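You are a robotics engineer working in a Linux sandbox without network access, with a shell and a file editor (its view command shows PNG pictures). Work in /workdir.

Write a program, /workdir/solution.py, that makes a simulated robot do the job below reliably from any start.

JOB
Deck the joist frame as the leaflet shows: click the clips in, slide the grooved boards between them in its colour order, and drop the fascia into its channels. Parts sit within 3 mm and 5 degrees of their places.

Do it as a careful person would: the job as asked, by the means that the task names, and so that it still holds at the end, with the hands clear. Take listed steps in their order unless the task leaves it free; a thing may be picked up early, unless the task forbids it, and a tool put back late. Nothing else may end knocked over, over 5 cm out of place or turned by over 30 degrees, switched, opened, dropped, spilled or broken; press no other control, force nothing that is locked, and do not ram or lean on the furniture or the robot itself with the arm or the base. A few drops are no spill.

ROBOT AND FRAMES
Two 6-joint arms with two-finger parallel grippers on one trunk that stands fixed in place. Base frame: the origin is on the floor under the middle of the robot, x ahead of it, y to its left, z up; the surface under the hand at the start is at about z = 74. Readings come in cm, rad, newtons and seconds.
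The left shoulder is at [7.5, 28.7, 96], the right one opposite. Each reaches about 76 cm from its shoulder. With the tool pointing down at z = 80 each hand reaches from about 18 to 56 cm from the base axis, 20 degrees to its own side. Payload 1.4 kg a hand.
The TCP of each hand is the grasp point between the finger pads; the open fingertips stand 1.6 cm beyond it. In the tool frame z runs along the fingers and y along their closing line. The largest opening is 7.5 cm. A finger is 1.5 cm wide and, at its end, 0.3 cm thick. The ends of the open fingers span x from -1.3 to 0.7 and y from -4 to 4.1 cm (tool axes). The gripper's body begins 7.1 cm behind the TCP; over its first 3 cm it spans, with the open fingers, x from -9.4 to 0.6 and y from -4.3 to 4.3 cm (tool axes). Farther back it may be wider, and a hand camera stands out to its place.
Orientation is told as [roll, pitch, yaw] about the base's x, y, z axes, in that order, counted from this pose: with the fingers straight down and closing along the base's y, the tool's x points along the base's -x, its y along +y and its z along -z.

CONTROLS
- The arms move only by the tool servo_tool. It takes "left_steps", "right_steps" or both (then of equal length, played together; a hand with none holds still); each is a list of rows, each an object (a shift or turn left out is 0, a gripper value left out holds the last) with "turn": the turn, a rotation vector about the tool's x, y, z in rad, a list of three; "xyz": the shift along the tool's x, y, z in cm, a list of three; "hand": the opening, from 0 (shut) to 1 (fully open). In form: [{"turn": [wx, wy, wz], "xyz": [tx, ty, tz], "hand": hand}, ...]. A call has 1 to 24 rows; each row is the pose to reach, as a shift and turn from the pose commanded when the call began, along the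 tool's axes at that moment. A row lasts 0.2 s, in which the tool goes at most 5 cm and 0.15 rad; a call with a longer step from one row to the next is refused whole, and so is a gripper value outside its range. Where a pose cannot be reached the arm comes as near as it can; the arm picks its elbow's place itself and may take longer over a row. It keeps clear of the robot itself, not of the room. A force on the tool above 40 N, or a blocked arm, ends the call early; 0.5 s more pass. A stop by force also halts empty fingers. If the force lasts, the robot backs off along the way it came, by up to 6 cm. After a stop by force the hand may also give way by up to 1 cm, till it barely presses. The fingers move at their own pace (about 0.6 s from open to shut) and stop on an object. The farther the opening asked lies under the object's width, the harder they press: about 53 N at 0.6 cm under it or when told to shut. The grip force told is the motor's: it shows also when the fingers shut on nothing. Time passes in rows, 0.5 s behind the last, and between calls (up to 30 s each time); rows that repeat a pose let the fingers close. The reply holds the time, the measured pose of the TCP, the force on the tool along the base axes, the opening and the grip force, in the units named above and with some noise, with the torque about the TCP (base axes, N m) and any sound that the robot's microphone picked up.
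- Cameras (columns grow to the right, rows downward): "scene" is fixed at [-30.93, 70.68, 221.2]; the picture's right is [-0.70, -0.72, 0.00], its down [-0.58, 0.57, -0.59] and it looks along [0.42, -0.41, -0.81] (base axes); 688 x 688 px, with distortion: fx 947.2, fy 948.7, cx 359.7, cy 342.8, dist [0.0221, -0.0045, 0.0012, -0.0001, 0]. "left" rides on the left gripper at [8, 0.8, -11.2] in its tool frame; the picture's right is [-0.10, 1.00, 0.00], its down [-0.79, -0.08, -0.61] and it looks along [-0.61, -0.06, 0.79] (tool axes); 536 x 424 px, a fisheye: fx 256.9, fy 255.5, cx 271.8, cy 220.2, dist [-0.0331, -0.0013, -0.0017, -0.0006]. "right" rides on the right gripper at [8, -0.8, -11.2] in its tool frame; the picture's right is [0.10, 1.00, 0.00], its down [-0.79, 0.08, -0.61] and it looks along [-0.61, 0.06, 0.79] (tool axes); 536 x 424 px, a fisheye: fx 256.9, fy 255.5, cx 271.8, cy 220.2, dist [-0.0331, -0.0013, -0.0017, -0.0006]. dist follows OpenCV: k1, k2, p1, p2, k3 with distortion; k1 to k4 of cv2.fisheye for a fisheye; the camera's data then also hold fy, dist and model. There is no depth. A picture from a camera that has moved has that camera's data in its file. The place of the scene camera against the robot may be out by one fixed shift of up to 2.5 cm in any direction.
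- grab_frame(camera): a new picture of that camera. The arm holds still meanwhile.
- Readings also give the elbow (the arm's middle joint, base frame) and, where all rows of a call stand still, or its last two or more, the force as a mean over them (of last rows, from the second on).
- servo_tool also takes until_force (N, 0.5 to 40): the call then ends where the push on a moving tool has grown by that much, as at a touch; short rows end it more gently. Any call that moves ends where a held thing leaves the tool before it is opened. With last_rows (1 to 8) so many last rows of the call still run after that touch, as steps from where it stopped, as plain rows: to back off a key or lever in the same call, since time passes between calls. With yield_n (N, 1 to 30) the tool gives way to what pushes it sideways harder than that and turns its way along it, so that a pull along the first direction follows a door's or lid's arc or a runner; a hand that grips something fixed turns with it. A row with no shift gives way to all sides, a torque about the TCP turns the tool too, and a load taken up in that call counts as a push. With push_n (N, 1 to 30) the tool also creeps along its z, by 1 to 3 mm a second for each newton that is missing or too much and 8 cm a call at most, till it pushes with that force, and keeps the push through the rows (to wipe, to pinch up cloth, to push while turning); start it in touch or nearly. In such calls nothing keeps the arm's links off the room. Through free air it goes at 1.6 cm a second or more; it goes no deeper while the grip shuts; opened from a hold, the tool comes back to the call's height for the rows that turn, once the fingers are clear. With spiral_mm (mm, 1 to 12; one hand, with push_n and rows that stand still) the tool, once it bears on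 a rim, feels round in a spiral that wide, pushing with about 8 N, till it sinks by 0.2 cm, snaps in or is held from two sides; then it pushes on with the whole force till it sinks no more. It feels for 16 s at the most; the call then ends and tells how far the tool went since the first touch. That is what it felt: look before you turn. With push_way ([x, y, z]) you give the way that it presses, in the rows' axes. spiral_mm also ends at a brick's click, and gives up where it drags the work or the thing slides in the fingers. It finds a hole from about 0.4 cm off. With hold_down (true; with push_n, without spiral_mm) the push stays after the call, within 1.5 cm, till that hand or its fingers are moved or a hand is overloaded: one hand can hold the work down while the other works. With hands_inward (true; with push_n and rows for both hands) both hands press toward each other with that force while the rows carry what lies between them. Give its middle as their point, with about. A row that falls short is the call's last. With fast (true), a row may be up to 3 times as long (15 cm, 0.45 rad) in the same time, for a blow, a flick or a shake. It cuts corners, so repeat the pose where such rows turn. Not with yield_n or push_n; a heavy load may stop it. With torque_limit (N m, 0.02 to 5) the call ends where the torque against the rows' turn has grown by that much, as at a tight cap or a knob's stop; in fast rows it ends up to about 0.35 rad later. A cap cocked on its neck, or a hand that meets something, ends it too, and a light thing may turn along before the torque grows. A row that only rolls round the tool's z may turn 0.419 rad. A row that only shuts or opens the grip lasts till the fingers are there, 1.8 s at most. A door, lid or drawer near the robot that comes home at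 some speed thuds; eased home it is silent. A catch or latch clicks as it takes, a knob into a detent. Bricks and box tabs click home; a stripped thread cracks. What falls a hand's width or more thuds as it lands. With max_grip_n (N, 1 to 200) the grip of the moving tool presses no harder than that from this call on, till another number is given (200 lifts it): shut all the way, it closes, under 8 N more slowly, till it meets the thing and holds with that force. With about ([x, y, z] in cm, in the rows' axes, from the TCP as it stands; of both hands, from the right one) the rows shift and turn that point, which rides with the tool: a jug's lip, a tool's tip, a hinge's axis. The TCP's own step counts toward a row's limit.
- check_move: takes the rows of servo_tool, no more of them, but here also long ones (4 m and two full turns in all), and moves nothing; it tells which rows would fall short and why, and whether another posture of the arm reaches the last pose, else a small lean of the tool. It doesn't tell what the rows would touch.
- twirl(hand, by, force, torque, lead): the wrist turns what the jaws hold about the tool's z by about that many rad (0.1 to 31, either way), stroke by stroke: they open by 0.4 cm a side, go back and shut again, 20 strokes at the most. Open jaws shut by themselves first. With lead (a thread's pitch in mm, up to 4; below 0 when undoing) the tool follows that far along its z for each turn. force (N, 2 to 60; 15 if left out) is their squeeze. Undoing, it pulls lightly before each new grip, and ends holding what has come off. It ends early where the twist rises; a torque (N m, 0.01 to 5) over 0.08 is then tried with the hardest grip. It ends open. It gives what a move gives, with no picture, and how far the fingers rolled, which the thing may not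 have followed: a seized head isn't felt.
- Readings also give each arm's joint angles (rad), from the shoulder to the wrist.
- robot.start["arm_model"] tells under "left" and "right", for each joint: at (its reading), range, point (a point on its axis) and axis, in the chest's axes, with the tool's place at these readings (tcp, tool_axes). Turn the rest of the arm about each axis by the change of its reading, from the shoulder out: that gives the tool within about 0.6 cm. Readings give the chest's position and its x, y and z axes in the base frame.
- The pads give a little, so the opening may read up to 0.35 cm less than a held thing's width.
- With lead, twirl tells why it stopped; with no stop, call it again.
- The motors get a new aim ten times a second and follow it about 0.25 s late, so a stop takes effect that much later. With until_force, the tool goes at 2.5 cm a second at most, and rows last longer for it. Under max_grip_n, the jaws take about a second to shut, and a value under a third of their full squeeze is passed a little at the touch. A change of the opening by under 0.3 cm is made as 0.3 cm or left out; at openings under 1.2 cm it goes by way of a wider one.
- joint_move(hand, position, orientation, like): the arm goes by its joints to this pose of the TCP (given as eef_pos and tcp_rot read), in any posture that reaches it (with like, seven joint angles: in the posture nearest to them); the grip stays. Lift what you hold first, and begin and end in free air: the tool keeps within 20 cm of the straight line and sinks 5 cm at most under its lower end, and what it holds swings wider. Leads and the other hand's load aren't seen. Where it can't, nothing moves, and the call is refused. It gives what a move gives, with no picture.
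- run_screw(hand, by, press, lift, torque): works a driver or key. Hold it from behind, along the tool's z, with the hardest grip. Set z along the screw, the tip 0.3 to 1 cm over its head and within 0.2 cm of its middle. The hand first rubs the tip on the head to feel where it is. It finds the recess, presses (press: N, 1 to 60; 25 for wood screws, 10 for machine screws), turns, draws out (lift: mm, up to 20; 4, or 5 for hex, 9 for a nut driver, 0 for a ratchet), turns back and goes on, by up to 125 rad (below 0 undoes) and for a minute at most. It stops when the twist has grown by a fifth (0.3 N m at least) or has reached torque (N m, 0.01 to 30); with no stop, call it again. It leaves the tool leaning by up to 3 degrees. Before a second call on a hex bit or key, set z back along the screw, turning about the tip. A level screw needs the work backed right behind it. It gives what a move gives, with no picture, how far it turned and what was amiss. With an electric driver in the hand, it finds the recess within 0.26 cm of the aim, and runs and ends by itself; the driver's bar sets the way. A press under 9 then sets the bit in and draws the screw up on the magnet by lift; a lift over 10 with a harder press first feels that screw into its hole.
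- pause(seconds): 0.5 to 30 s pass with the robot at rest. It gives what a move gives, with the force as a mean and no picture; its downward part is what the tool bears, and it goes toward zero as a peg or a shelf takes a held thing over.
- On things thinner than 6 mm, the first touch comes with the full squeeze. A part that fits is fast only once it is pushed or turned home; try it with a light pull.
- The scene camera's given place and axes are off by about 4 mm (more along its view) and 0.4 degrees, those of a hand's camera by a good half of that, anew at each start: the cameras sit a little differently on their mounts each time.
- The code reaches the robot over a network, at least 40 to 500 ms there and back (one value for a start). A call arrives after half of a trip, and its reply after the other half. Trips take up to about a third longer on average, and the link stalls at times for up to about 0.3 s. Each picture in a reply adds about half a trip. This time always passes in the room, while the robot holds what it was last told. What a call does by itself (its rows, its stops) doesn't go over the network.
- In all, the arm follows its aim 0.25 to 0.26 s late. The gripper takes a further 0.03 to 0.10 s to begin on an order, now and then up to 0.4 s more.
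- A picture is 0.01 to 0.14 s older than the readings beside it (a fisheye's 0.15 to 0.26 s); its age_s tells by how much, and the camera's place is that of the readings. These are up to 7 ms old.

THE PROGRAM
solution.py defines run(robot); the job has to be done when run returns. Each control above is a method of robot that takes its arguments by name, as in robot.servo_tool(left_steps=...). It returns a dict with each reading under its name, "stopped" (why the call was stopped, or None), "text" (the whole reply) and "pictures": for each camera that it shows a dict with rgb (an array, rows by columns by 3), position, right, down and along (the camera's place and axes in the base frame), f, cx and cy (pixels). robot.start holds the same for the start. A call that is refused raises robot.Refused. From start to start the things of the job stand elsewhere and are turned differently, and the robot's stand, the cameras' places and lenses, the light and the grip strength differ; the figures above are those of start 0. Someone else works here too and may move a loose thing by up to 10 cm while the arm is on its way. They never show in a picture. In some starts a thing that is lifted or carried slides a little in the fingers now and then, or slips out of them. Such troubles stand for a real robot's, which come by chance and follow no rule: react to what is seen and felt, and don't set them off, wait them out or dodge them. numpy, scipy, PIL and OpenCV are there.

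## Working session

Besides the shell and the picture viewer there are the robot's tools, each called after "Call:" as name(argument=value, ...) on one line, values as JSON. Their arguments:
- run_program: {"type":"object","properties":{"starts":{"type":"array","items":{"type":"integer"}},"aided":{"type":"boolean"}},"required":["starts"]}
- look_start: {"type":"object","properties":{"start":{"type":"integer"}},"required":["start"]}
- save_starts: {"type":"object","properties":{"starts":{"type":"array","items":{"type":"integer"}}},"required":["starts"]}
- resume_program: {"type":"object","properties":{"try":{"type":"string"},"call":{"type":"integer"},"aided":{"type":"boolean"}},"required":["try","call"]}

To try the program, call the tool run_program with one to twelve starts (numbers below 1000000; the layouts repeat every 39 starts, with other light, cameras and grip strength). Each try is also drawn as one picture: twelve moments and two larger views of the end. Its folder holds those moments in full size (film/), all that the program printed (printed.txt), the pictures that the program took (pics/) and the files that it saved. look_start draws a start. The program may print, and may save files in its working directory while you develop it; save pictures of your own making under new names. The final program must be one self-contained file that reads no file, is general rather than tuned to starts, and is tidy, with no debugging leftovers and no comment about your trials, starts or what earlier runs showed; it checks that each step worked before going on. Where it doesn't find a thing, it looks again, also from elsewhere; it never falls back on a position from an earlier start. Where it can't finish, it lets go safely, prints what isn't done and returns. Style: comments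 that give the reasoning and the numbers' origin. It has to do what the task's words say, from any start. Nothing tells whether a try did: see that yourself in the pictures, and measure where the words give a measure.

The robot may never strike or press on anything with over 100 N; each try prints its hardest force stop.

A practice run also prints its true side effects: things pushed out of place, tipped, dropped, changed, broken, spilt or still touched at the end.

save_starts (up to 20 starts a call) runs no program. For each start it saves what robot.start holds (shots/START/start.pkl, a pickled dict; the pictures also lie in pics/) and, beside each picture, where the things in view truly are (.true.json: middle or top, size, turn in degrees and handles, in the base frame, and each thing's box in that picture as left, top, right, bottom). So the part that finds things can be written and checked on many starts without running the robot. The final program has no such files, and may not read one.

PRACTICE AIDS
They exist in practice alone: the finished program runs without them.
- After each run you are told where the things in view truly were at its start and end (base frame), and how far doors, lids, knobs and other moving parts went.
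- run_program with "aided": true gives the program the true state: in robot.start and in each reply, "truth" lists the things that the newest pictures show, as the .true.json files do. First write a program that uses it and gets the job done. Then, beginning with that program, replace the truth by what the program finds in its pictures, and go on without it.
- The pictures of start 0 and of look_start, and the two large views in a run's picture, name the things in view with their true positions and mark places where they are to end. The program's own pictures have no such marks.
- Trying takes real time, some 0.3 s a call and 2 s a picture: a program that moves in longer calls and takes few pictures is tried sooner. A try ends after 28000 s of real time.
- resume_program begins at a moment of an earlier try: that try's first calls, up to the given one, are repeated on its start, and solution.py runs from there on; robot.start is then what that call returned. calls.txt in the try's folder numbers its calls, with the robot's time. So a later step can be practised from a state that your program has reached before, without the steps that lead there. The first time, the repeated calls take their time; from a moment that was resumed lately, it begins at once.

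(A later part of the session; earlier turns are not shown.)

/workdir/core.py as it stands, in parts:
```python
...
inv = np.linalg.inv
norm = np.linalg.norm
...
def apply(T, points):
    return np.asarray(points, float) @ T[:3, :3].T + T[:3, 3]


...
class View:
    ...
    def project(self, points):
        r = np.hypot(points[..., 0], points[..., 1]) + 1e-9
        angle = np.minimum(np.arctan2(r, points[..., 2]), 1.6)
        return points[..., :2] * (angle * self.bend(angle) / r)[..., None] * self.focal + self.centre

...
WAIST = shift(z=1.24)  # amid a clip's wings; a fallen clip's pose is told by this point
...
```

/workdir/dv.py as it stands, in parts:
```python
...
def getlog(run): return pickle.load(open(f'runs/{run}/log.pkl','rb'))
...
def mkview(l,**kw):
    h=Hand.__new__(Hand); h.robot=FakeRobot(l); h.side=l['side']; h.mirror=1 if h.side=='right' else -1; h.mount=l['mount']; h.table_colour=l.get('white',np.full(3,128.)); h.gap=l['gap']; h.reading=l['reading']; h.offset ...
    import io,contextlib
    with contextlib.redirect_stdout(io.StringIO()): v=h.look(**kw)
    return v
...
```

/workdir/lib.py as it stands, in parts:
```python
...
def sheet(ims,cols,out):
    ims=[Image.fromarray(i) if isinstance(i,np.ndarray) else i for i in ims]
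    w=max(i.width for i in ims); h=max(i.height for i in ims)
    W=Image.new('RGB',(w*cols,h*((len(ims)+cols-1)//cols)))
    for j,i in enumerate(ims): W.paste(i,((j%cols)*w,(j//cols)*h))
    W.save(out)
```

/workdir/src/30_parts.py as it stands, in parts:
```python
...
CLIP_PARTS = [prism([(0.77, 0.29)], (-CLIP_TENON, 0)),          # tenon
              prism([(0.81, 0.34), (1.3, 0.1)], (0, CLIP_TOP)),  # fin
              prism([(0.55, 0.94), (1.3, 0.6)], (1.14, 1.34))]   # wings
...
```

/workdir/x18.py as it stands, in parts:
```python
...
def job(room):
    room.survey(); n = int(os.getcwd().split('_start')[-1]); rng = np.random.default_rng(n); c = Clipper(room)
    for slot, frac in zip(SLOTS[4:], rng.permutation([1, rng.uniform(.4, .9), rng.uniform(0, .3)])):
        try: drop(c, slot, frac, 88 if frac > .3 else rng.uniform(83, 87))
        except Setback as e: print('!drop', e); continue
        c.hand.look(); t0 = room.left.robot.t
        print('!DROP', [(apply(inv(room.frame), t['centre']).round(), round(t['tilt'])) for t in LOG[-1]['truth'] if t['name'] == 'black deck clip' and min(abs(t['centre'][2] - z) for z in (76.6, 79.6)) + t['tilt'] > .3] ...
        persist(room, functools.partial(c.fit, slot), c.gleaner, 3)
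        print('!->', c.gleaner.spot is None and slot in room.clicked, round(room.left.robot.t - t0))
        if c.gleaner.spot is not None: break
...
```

```bash
cd /workdir && for s in 303 309; do grep -nE "^(PUT|.GLEAN|Setback)|force|blocked|out of reach" runs/056_start$s/trace.txt | grep -v until_force | cut -c1-230; done | head -70
```

```text
76:!GLEAN [-10. -16.  -3.] 87 25 left 5.2 [  0. -10. -90.]
100:PUT 12.878316436982765 [-18.     0.    -4.05] [74.    0.    0.12] | [25.12 11.57 76.08] [  8.06 -17.16 -85.69]
118:!GLEAN [-18.   1.  -4.] 69 15 left 4 [  0.  30. -90.]
137:PUT 6.922476279952952 [  6.   -20.    -2.56] [  0.     0.   -89.88] | [48.27 -9.95 77.37] [  1.41 -47.97  -1.77]
158:!GLEAN [  7. -20.  -4.] 57 21 right 4 [  0. -10.   3.]
177:PUT 11.76705029428339 [-18.     0.    -4.05] [ 74.     0.   150.12] | [25.06  9.26 76.28] [  5.26 -12.29  63.31]
196:!GLEAN [-18.  -0.  -4.] 70 14 left 4 [ 0. 40. 61.]
217:PUT 4.2413649955195885 [-18.    -8.    -2.56] [  0.     0.   120.12] | [26.94  2.9  77.41] [  -1.37  -33.97 -150.44]
239:!GLEAN [-18.  -9.  -4.] 71 22 left 4 [ 0. 15. 37.]
258:PUT 13.456517171893768 [-18.     4.    -4.05] [  74.      0.   -179.88] | [25.46 14.07 76.97] [ -3.87  20.98 -92.97]
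268:Setback: the fallen clip does not stay upright.
279:!GLEAN [-18.   4.  -4.] 75 15 left 4 [ 0. 30. 87.]
295:   l t=316.5 n=3 at [25.48 13.95 75.9 ] lag [ 0.12 -0.34  1.44] F [ 0.3  0.4 -1.7] gap 2.56/59  ['stops so far: 1, the hardest at 40 N', 'stopped in row 1 (left hand): the force on the tool passed its limit at 40 N (the readin
300:PUT 3.0888518334835773 [-18.    -4.    -2.56] [ 0.    0.   30.12] | [24.24  6.41 78.87] [  5.19  -5.64 -56.  ]
328:!GLEAN [-18.   3.  -4.] 69 13 left 4 [ 0. 30. 88.]
350:PUT 6.790291754671343 [  6.   -20.    -2.56] [ 0.    0.   90.12] | [47.9  -9.89 77.12] [ -2.86 -45.3    2.44]
371:!GLEAN [  8. -22.  -4.] 88 22 right 3.3 [  0. -20. -18.]
390:PUT 12.490174448896113 [-18.    0.   -3.7] [-90.12  90.     0.  ] | [25.28  9.04 76.3 ] [  0.4  -16.12  88.2 ]
410:!GLEAN [-18.  -1.  -4.] 88 16 left 3.3 [  0. -47. -90.]
430:PUT 3.880450762927805 [-18.     0.    -2.56] [ 0.    0.   90.12] | [25.26 10.65 77.68] [-2.88 43.89 84.8 ]
450:!GLEAN [-18.   0.  -3.] 3 1 left 1.7 [  3. -23. -93.]
532:!GLEAN [-1.  0. -2.] 62 26 left 5.2 [ 0.  0. -0.]
551:PUT 1.6059486372096585 [-18.    -4.    -2.56] [ 0.    0.   60.12] | [25.09  5.45 78.39] [ 7.49 -1.97 57.88]
569:!GLEAN [-18.  -4.  -2.] 2 0 left 1.7 [  -1.  -27. -121.]
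655:!GLEAN [-16. -24.  -4.] 70 22 right 4 [ 0. 15.  9.]
676:PUT 13.86775444879693 [  6.   -24.    -4.05] [74.    0.   30.12] | [ 49.27 -14.09  76.06] [  2.28  11.67 116.83]
696:!GLEAN [  7. -23.  -4.] 72 16 right 4 [  0. -30. 119.]
718:PUT 11.97110186817179 [-18.     0.    -4.05] [74.    0.    0.12] | [25.12  8.32 76.48] [ -4.78 -21.67  89.71]
737:!GLEAN [-18.  -1.  -4.] 71 14 left 4 [   0.   40. -104.]
753:   l t=832.2 n=5 at [25.25  7.68 76.17] lag [ 0.18 -1.88  2.4 ] F [ 0.3 -1.1 -0.3] gap 3.95/0  ['the left forearm leant on something, up to 16 N', 'stops so far: 2, the hardest at 40 N', 'stopped in row 5 (left hand): the forc
759:PUT 1.75742393661892 [-18.     0.    -2.56] [  0.     0.   -29.88] | [26.78 11.9  78.35] [ -19.48  -29.98 -101.75]
779:!GLEAN [-18.  -2.  -4.] 71 22 left 4 [   0.  -10. -144.]
785:   l t=873.7 n=8 at [25.3   8.04 79.28] lag [0.01 0.15 1.38] F [ 0.9 -0.8  0.3] gap 3.99/0  ["left hand out of reach, approached as far as the arm can: row 6 (row 6: the arm would meet the robot's body; short by 1.1 cm and 0.0
789:   l t=877.1 n=3 at [25.33  8.03 79.13] lag [0.07 0.09 0.91] F [-0.6  0.4  0.7] gap 3.99/0  ["left hand out of reach, approached as far as the arm can: row 1 (row 1: the arm would meet the robot's body; short by 0.3 cm and 0.0
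793:   l t=880.5 n=5 at [25.32  8.04 79.13] lag [0.14 0.17 3.61] F [ 1.1 -0.2  0.6] gap 3.99/0  ["left hand out of reach, approached as far as the arm can: row 1 (row 1: the arm would meet the robot's body; short by 0.5 cm and 0.0
797:Setback: the fingers missed the fallen clip.
809:!GLEAN [-18.  -2.  -4.] 70 22 left 4 [ 0. 15. 36.]
827:PUT 13.092988615396166 [-18.     4.    -4.05] [-74.     0.     0.12] | [25.38 14.27 76.92] [ -1.56  13.75 -90.61]
846:!GLEAN [-18.   4.  -4.] 70 14 left 4 [ 0. 30. 90.]
866:PUT 2.4244875885879464 [-18.    -8.    -2.56] [  0.     0.   150.12] | [25.82  3.07 77.27] [  -1.49  -43.16 -116.39]
870:Setback: what the left hand held has slipped out.
69:!GLEAN [-1.  5. -3.] 2 0 left 1.7 [  2. -24.  -4.]
240:!GLEAN [-14. -23.  -4.] 55 25 right 5.2 [  0. -10. -90.]
259:Setback: the fingers missed the fallen clip.
306:!GLEAN [ -0. -17.  -4.] 77 23 right 4 [  0. -20.  10.]
327:PUT 12.675895560829742 [-18.     0.    -4.05] [-74.     0.   -29.93] | [25.1  -5.82 76.21] [  9.81 -20.15  59.47]
345:!GLEAN [-18.  -1.  -4.] 79 15 left 4 [ 0. 40. 62.]
361:   l t=323.5 n=3 at [25.34 -5.11 76.23] lag [ 0.04 -0.41  2.35] F [ 1.  -0.5 -0.4] gap 2.56/50  ['stops so far: 1, the hardest at 40 N', 'stopped in row 1 (left hand): the force on the tool passed its limit at 40 N (the readin
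366:PUT 1.8756853798466468 [-18.    12.    -2.56] [  0.     0.   -29.93] | [25.14  5.32 79.2 ] [ 6.04  0.31 59.55]
396:!GLEAN [-19.  -1.  -4.] 69 13 left 4 [ 0. 40. 62.]
418:PUT 1.97146522975784 [-18.     0.    -2.56] [  0.     0.   150.07] | [26.15 -3.56 77.37] [   0.69  -35.75 -120.02]
440:!GLEAN [-18.   1.  -3.] 4 1 right 1.7 [ -4. -24. 154.]
522:!GLEAN [-14. -18.  -4.] 121 21 right 4 [  0.   0. -16.]
541:PUT 15.441265610553824 [-18.    -4.    -4.05] [-74.     0.     0.07] | [ 25.4  -10.21  75.54] [  6.24 -46.08  86.26]
560:!GLEAN [-18.  -5.  -4.] 70 14 right 4 [ 0. 30. 89.]
582:PUT 2.0627328231196835 [-18.     0.    -2.56] [ 0.    0.   30.07] | [25.81 -5.36 77.25] [  1.94 -37.56 124.05]
601:!GLEAN [-20.   1.  -4.] 65 21 left 4 [  0.   0. -56.]
624:PUT 12.35326839508882 [-18.     0.    -4.05] [-74.     0.   -29.93] | [25.74 -4.23 76.46] [   0.64   -0.62 -119.74]
644:!GLEAN [-18.   0.  -4.] 67 13 left 4 [ 0. 30. 62.]
668:PUT 2.256788662568892 [-18.     0.    -2.56] [  0.     0.   150.07] | [25.74 -3.77 77.16] [   3.36  -41.41 -114.66]
689:!GLEAN [-18.   1.  -3.] 1 0 right 1.7 [  0. -24. 144.]
```

```bash
cd /workdir && sed -n '118,152p;279,300p' runs/056_start303/trace.txt | cut -c1-200; sed -n '295p;753p' runs/056_start303/trace.txt | cut -c150-700
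```

```text
!GLEAN [-18.   1.  -4.] 69 15 left 4 [  0.  30. -90.]
   l t=99.9 n=22 at [25.49 10.67 84.18] lag [-0.03 -0.03  0.18] F [0.6 0.  0.2] gap 3.99/0  
   pic 16 left
   frame 1.00/257 offset [0.18 0.02 0.04] twist [ 0.15 -2.43  0.84]
   match 1.02 [25.3  11.02 74.76] [ -74.67    2.18 -177.44] tilt 75
   l t=102.9 n=8 at [25.28 10.71 78.39] lag [-0.04  0.04  0.25] F [-0.5  0.6  1. ] gap 3.99/0  
   pic 17 left
   frame 0.95/124 offset [ 0.17  0.11 -0.01] twist [-0.07 -2.61  0.46]
   match 1.07 [25.33 11.08 74.6 ] [ -78.34    4.16 -177.25] tilt 78
   pic 18 left
   frame 0.97/124 offset [ 0.17  0.11 -0.02] twist [-0.06 -2.63  0.47]
   match 1.07 [25.34 11.09 74.78] [ -70.95   -1.9  -178.28] tilt 71
   l t=105.9 n=4 at [25.29 10.82 75.82] lag [-0.08  0.15  0.24] F [-1.9  1.1  1.9] gap 3.99/0  
   l t=107.0 n=2 at [25.45 10.67 75.83] lag [0.04 0.1  0.24] F [-0.3 -1.5 -0.1] gap 3.99/0  
   l t=108.5 n=3 at [25.37 10.65 75.84] lag [-0.04  0.08  0.25] F [0.6 0.2 0.9] gap 2.54/59  
   l t=111.2 n=10 at [25.36 10.72 83.61] lag [-0.05  0.15 -0.34] F [-0.6 -0.6 -0.6] gap 2.52/60  
   pic 19 left
   frame 1.00/249 offset [ 0.17  0.02 -0.01] twist [ 0.2  -2.48  0.62]
   match 0.72 [25.31 11.37 82.54] [ -78.46    0.22 -179.56] tilt 78
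PUT 6.922476279952952 [  6.   -20.    -2.56] [  0.     0.   -89.88] | [48.27 -9.95 77.37] [  1.41 -47.97  -1.77]
   l t=121.9 n=14 at [38.94 -1.72 85.97] lag [-0.21  0.04 -0.03] F [-3.3  4.2 -0.6] gap 2.52/59  
   l t=125.3 n=14 at [48.38 -9.94 81.66] lag [0.11 0.01 0.28] F [-0.5  0.4  1.7] gap 2.52/59  
   pic 20 left
   frame 0.98/105 offset [-0.16  0.07  0.01] twist [-0.58 -1.44  1.11]
   match 0.66 [49.31 -9.96 80.48] [ 12.48  -2.68 -88.56] tilt 13
   l t=127.7 n=4 at [ 48.22 -10.1   79.05] lag [ 0.12 -0.13  0.45] F [ 1.6 -1.6 -0.1] gap 2.52/60  
   l t=130.0 n=8 at [ 48.19 -10.1   77.52] lag [ 0.09 -0.13  0.59] F [-1.6  2.6  1.5] gap 2.52/58  
   l t=131.5 n=3 at [ 48.12 -10.07  77.16] lag [ 0.02 -0.1   0.23] F [-0.4  0.8  0.5] gap 3.91/0  
   l t=134.0 n=9 at [48.01 -9.89 81.31] lag [-0.09  0.08 -0.62] F [ 0.2 -0.3 -0.8] gap 3.91/0  
OVERLOOK [ 49.18 -10.    76.44] 0.6108056022292522 right [48.8  -4.93 89.81] [  0. -20.   0.]
   l t=137.3 n=13 at [36.85 20.36 94.6 ] lag [0.26 0.12 0.  ] F [ 3.5 -2.2  0.6] gap 3.91/0  
   l t=140.4 n=12 at [ 28.01  45.05 101.9 ] lag [ 0.01  0.05 -0.1 ] F [-1.2 -1.  -0.7] gap 3.91/0  
   r t=144.9 n=19 at [48.97 -4.87 90.04] lag [0.17 0.06 0.23] F [-1.2 -1.2 -0.6] gap 7.5/0  
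   pic 21 right
   frame 0.98/196 offset [ 0.2  -0.54 -0.33] twist [-5.    0.24  4.01]
!GLEAN [-18.   4.  -4.] 75 15 left 4 [ 0. 30. 87.]
   l t=305.9 n=22 at [25.43 14.17 84.11] lag [0.02 0.01 0.11] F [-0.1 -0.4  0.6] gap 3.99/0  
   pic 44 left
   frame 1.00/281 offset [-0.01  0.21 -0.18] twist [ 1.66 -0.22  1.2 ]
   match 1.02 [25.32 13.76 74.33] [ 70.69   5.47 178.31] tilt 71
   l t=309.0 n=8 at [25.36 14.15 77.72] lag [ 0.04  0.02 -0.06] F [ 0.9 -0.1  0.2] gap 3.99/0  
   pic 45 left
   frame 1.00/151 offset [ 0.05  0.14 -0.1 ] twist [ 1.82 -0.17  1.35]
   match 1.07 [25.3  13.74 74.83] [  72.7    -4.8  -179.12] tilt 73
   l t=310.9 n=2 at [25.36 14.04 78.27] lag [ 0.08 -0.05 -0.17] F [ 0.5 -0.1 -1. ] gap 3.99/0  
   pic 46 left
   frame 1.00/167 offset [ 0.05  0.2  -0.16] twist [ 1.84 -0.13  1.4 ]
   match 1.09 [25.34 13.78 74.22] [ 80.31   3.22 178.71] tilt 80
   l t=313.4 n=5 at [25.31 14.11 75.77] lag [ 0.04 -0.1   0.34] F [-0.7  1.8  5.4] gap 3.99/0  
   l t=314.5 n=2 at [25.31 14.12 75.73] lag [-0.01 -0.14  0.8 ] F [-2.1  5.3 10.5] gap 3.99/0  
   l t=315.6 n=2 at [25.31 14.13 75.68] lag [-0.05 -0.16  1.22] F [-3.7 11.4 15.4] gap 3.97/0  
   l t=316.5 n=3 at [25.48 13.95 75.9 ] lag [ 0.12 -0.34  1.44] F [ 0.3  0.4 -1.7] gap 2.56/59  ['stops so far: 1, the hardest at 40 N', 'stopped in row 1 (left hand): the force on the tool passed its
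   l t=319.2 n=10 at [25.41 13.93 83.95] lag [-0.07 -0.02 -0.36] F [-0.3  0.4 -1. ] gap 2.62/0  ['stops so far: 1, the hardest at 40 N']
   pic 47 left
   frame 1.00/292 offset [ 0.04  0.28 -0.2 ] twist [ 1.45 -0.06  1.42]
   match 0.52 [24.99 13.18 81.43] [ 37.45   6.92 176.95] tilt 38
PUT 3.0888518334835773 [-18.    -4.    -2.56] [ 0.    0.   30.12] | [24.24  6.41 78.87] [  5.19  -5.64 -56.  ]
row 1 (left hand): the force on the tool passed its limit at 40 N (the readings are from after the stop); the commanded pose is now the measured one']
tops so far: 2, the hardest at 40 N', 'stopped in row 5 (left hand): the force on the tool passed its limit at 40 N (the readings are from after the stop); the commanded pose is now the measured one']
```

```bash
cd /workdir && cat > q16.py <<'E'
from dv import *
import sys
# q16 run idx... : crops round the matched clip, with truth tilt
ims=[]; L=getlog(sys.argv[1]); k=int(sys.argv[2])
for i in map(int,sys.argv[3:]):
    l=L[i]; v=mkview(l); cam=l.get('camera',l['pose']@l['mount'])
    im=cv2.resize((255*(v.rgb/255.)**(1/1.6)).astype(np.uint8),None,fx=2,fy=2,interpolation=cv2.INTER_CUBIC); px=np.array([268,212])
    for T,_ in l.get('fits',[])[:1]:
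        px=v.project(apply(inv(cam),T[:3,3])).astype(int)
        for part in CLIP_PARTS: cv2.polylines(im,[cv2.convexHull((2*v.project(apply(inv(cam)@T@inv(WAIST),part))+.5).astype(np.int32))],True,(0,255,255),1)
    im=np.pad(im,((600,600),(600,600),(0,0)))[2*px[1]+600-k:2*px[1]+600+k,2*px[0]+600-k:2*px[0]+600+k][::-1,::-1].copy()
    tr=[t for t in l['truth'] if t['name']=='black deck clip' and min(abs(t['centre'][2]-z) for z in (76.6,79.6))+t['tilt']>.3]
    cv2.putText(im,f'{i} '+' '.join('%.0f/%.1f'%(t['tilt'],t['centre'][2]) for t in tr),(2,12),0,.45,(255,0,0),1); ims.append(im)
sheet(ims,1400//(2*k),'v/a.png')
E
python q16.py 056_start303 110 $(seq 7 30)
```

```text
(no output)
```

View /workdir/v/a.png

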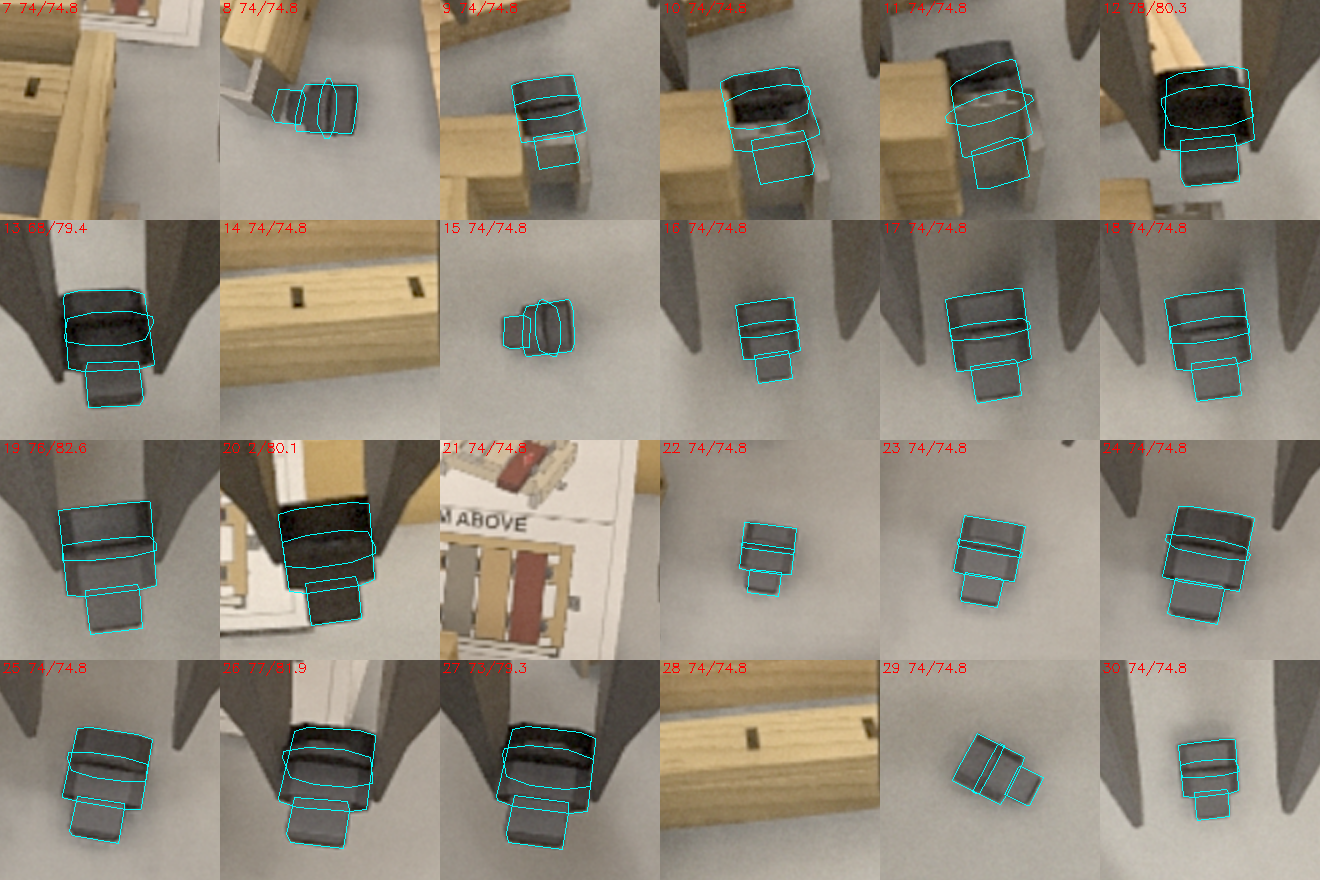

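```bash
cd /workdir && cat > q17.py <<'E'
from dv import *
import sys
for run in sys.argv[2:]:
    L=getlog(run); last=None
    for i,l in enumerate(L):
        for t in l['truth'] or []:
            if sys.argv[1] in t['name']:
                c=np.array(t['centre'])
                if last is None or norm(c-last[1])>.7: print(run,'pic',last and last[0],'->',i,'t',l['t'],c,round(t['yaw']))
                last=(i,c)
E
python q17.py fascia 056_start303 056_start309; grep -nE "OVERLOOK|GLEAN|match|Setback" runs/056_start313/trace.txt | cut -c1-150 | head -30; grep -nE "GLEAN|PUT|Setback" runs/056_start300/trace.txt | cut -c1-150; tail -32 runs/056_start300/trace.txt | head -22| cut -c1-160
```

```text
056_start303 pic None -> 0 t 2.9 [ 23.6 -16.8  77.7] -82
056_start303 pic 125 -> 126 t 827.9 [ 23.9 -18.7  77.8] -81
056_start303 pic 127 -> 128 t 836.3 [ 21.3 -20.   74.8] -65
056_start309 pic None -> 0 t 3.1 [ 24.9 -25.5  77.7] -61
056_start309 pic 38 -> 39 t 207.9 [ 23.7 -25.3  74.8] -77
64:OVERLOOK [51.28 -2.49 75.  ] 11.053897570118957 right [55.82 -8.64 86.81] [  0.  10. -90.]
72:   match 0.49 [51.76 -4.48 78.08] [134.79  12.84 -90.92] tilt 133
74:   match 0.42 [44.35 -6.93 77.36] [14.16 17.91  9.92] tilt 23
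75:Setback: no hand gets at the fallen clip.
77:OVERLOOK [51.76 -4.48 78.08] 11.982523620380674 left [52.37  1.05 90.65] [  0. -35. -60.]
86:   match 0.36 [52.36 -3.42 76.91] [ 12.27 -16.57   9.28] tilt 21
88:   match 0.60 [43.89 -7.64 76.26] [ 27.48  40.83 -41.1 ] tilt 48
89:OVERLOOK [43.89 -7.64 76.26] 0.6177653333456468 right [43.31 -3.11 89.56] [  0. -20.   0.]
98:   match 0.50 [43.55 17.66 75.15] [ 174.35   -1.28 -125.12] tilt 174
99:OVERLOOK [53.35 -0.88 75.  ] 11.081569775148225 left [53.96  4.64 87.57] [  0. -35. -60.]
108:   match 0.39 [51.64 -0.82 78.59] [  57.51  -13.45 -101.1 ] tilt 59
110:   match 0.66 [43.9  -7.24 76.8 ] [-16.51 -25.97 129.63] tilt 30
111:OVERLOOK [43.9  -7.24 76.8 ] 0.6381613604296256 right [43.32 -2.7  90.1 ] [  0. -20.   0.]
120:   match 0.51 [43.73 18.05 75.57] [-14.37   0.73 -96.06] tilt 14
121:OVERLOOK [ 55.43 -18.87  75.  ] 0.24326745743214184 right [ 54.85 -14.34  88.3 ] [  0. -20.   0.]
128:OVERLOOK [53.3  11.12 75.  ] 11.448190517415732 left [54.01 14.5  88.3 ] [  0. -20. -30.]
137:   match 0.40 [52.22 -3.89 76.21] [ -0.55 -37.37  75.31] tilt 37
139:   match 0.32 [51.   -1.41 78.85] [ 22.33  46.97 -76.57] tilt 51
141:   match 0.65 [43.74 -6.19 76.02] [-161.52   31.75  -48.25] tilt 144
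143:   match 0.73 [ 39.82 -41.4   77.69] [-94.36 -21.19  97.13] tilt 94
144:OVERLOOK [ 39.82 -41.4   77.69] -1.8198114596683612 right [ 42.71 -36.86  90.69] [ 0. -5.  0.]
152:OVERLOOK [36.33  5.05 75.  ] 0.39901160289919996 left [38.73  8.33 88.13] [ 0. -5.  0.]
160:OVERLOOK [ 38.43 -18.95  75.  ] -0.6972832126808302 right [ 41.31 -14.41  88.  ] [ 0. -5.  0.]
168:OVERLOOK [ 48.5 -34.9  75. ] -0.7834860259746039 right [ 51.38 -30.36  88.  ] [ 0. -5.  0.]
175:OVERLOOK [55.23 29.13 75.  ] -0.44472492127544894 left [54.15 32.41 88.3 ] [  0. -20.   0.]
183:OVERLOOK [38.23 29.05 75.  ] -1.2026957110577001 left [40.63 32.34 88.13] [ 0. -5.  0.]
190:Setback: the fallen clip is nowhere to be seen.
72:!GLEAN [ -9. -17.  -4.] 90 20 right 3.3 [  0. -10. -18.]
95:PUT 13.120449169895382 [-18.    0.   -3.7] [-89.78 -90.     0.  ] | [35.36  4.39 77.23] [-0.8  -1.27 90.46]
115:!GLEAN [-18.  -0.  -4.] 89 14 left 3.3 [ -0. -47. -89.]
137:PUT 13.826350072183859 [-18.    0.   -3.7] [ 30.22 -90.     0.  ] | [34.15  4.6  76.01] [  3.22 -42.8   25.16]
156:!GLEAN [-19.  -1.  -4.] 91 20 left 3.3 [ -0. -10.  28.]
176:PUT 12.840908776433997 [-18.    0.   -3.7] [ 60.22 -90.     0.  ] | [34.6   4.22 77.18] [-1.05 -6.86 61.92]
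194:!GLEAN [-19.  -1.  -4.] 91 15 right 3.3 [  0. -47.  61.]
214:PUT 13.946948371547752 [-18.    4.   -3.7] [ 60.22 -90.     0.  ] | [34.64  7.94 76.02] [ -0.18 -44.83  61.46]
233:!GLEAN [-17.   4.  -4.] 90 15 right 3.3 [  0. -47.  60.]
255:PUT 3.889465990445289 [-18.     0.    -2.56] [  0.     0.   150.22] | [34.67  5.75 77.93] [ -0.46  44.11 148.09]
268:Setback: the fallen clip does not stay upright.
283:!GLEAN [-18.   0.  -3.] 4 1 left 1.7 [  4. -31. -32.]
301:Setback: the fingers missed the fallen clip.
308:Setback: the clip holder is not where it was.
   spot [35.6  5.6] 75.0 0.5666051806018774
   match 0.91 [35.26  5.52 76.42] [  3.75  -0.95 -30.19] tilt 4
   spot [42.8 16. ] 78.2 0.1542477469675433
   match 0.38 [42.54 17.11 76.92] [-112.42  -57.83   10.81] tilt 102
!GLEAN [-18.   0.  -3.] 4 1 left 1.7 [  4. -31. -32.]
   l t=270.3 n=11 at [34.56  5.91 84.21] lag [-0.07  0.16  0.21] F [-1.  -0.4  0.8] gap 1.7/0  
   pic 44 left
   frame 0.97/233 offset [-0.34 -0.13  0.37] twist [-2.09 -0.74  0.19]
   match 1.00 [35.56  5.25 76.01] [ -0.53   1.6  -31.45] tilt 2
   l t=272.7 n=6 at [35.07  5.34 80.6 ] lag [0.08 0.03 0.37] F [ 0.  -0.6  0.5] gap 1.7/0  
   pic 45 left
   frame 0.90/217 offset [-0.39 -0.21  0.36] twist [-2.02 -0.66  0.17]
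   match 1.07 [35.58  5.2  76.16] [  0.69   3.48 -31.96] tilt 4
   pic 46 left
   frame 0.90/217 offset [-0.4  -0.22  0.36] twist [-2.01 -0.66  0.18]
   match 1.08 [35.61  5.16 76.12] [ -0.25   0.43 -32.89] tilt 0
   l t=275.6 n=4 at [35.22  5.07 78.4 ] lag [ 0.32 -0.28  0.73] F [0.4 0.2 2.4] gap 1.7/1  
   l t=276.6 n=2 at [35.38  5.39 78.19] lag [ 0.73 -0.27  0.87] F [-0.7  1.2  2.2] gap 1.7/0  
   l t=277.6 n=2 at [35.34  5.3  78.16] lag [ 1.1  -0.35  0.99] F [0.5 1.9 3.2] gap 1.7/0  
   l t=279.0 n=3 at [35.37  5.26 78.17] lag [ 1.13 -0.39  1.  ] F [-1.1  1.4  4.3] gap 1.46/57  
   l t=280.7 n=3 at [35.31  5.57 78.  ] lag [ 1.07 -0.08  0.83] F [-0.3  1.1  2.3] gap 1.67/1  
   l t=282.7 n=7 at [34.2   5.94 82.32] lag [-0.04  0.29 -0.5 ] F [ 0.   0.6 -1.5] gap 1.67/2  
```

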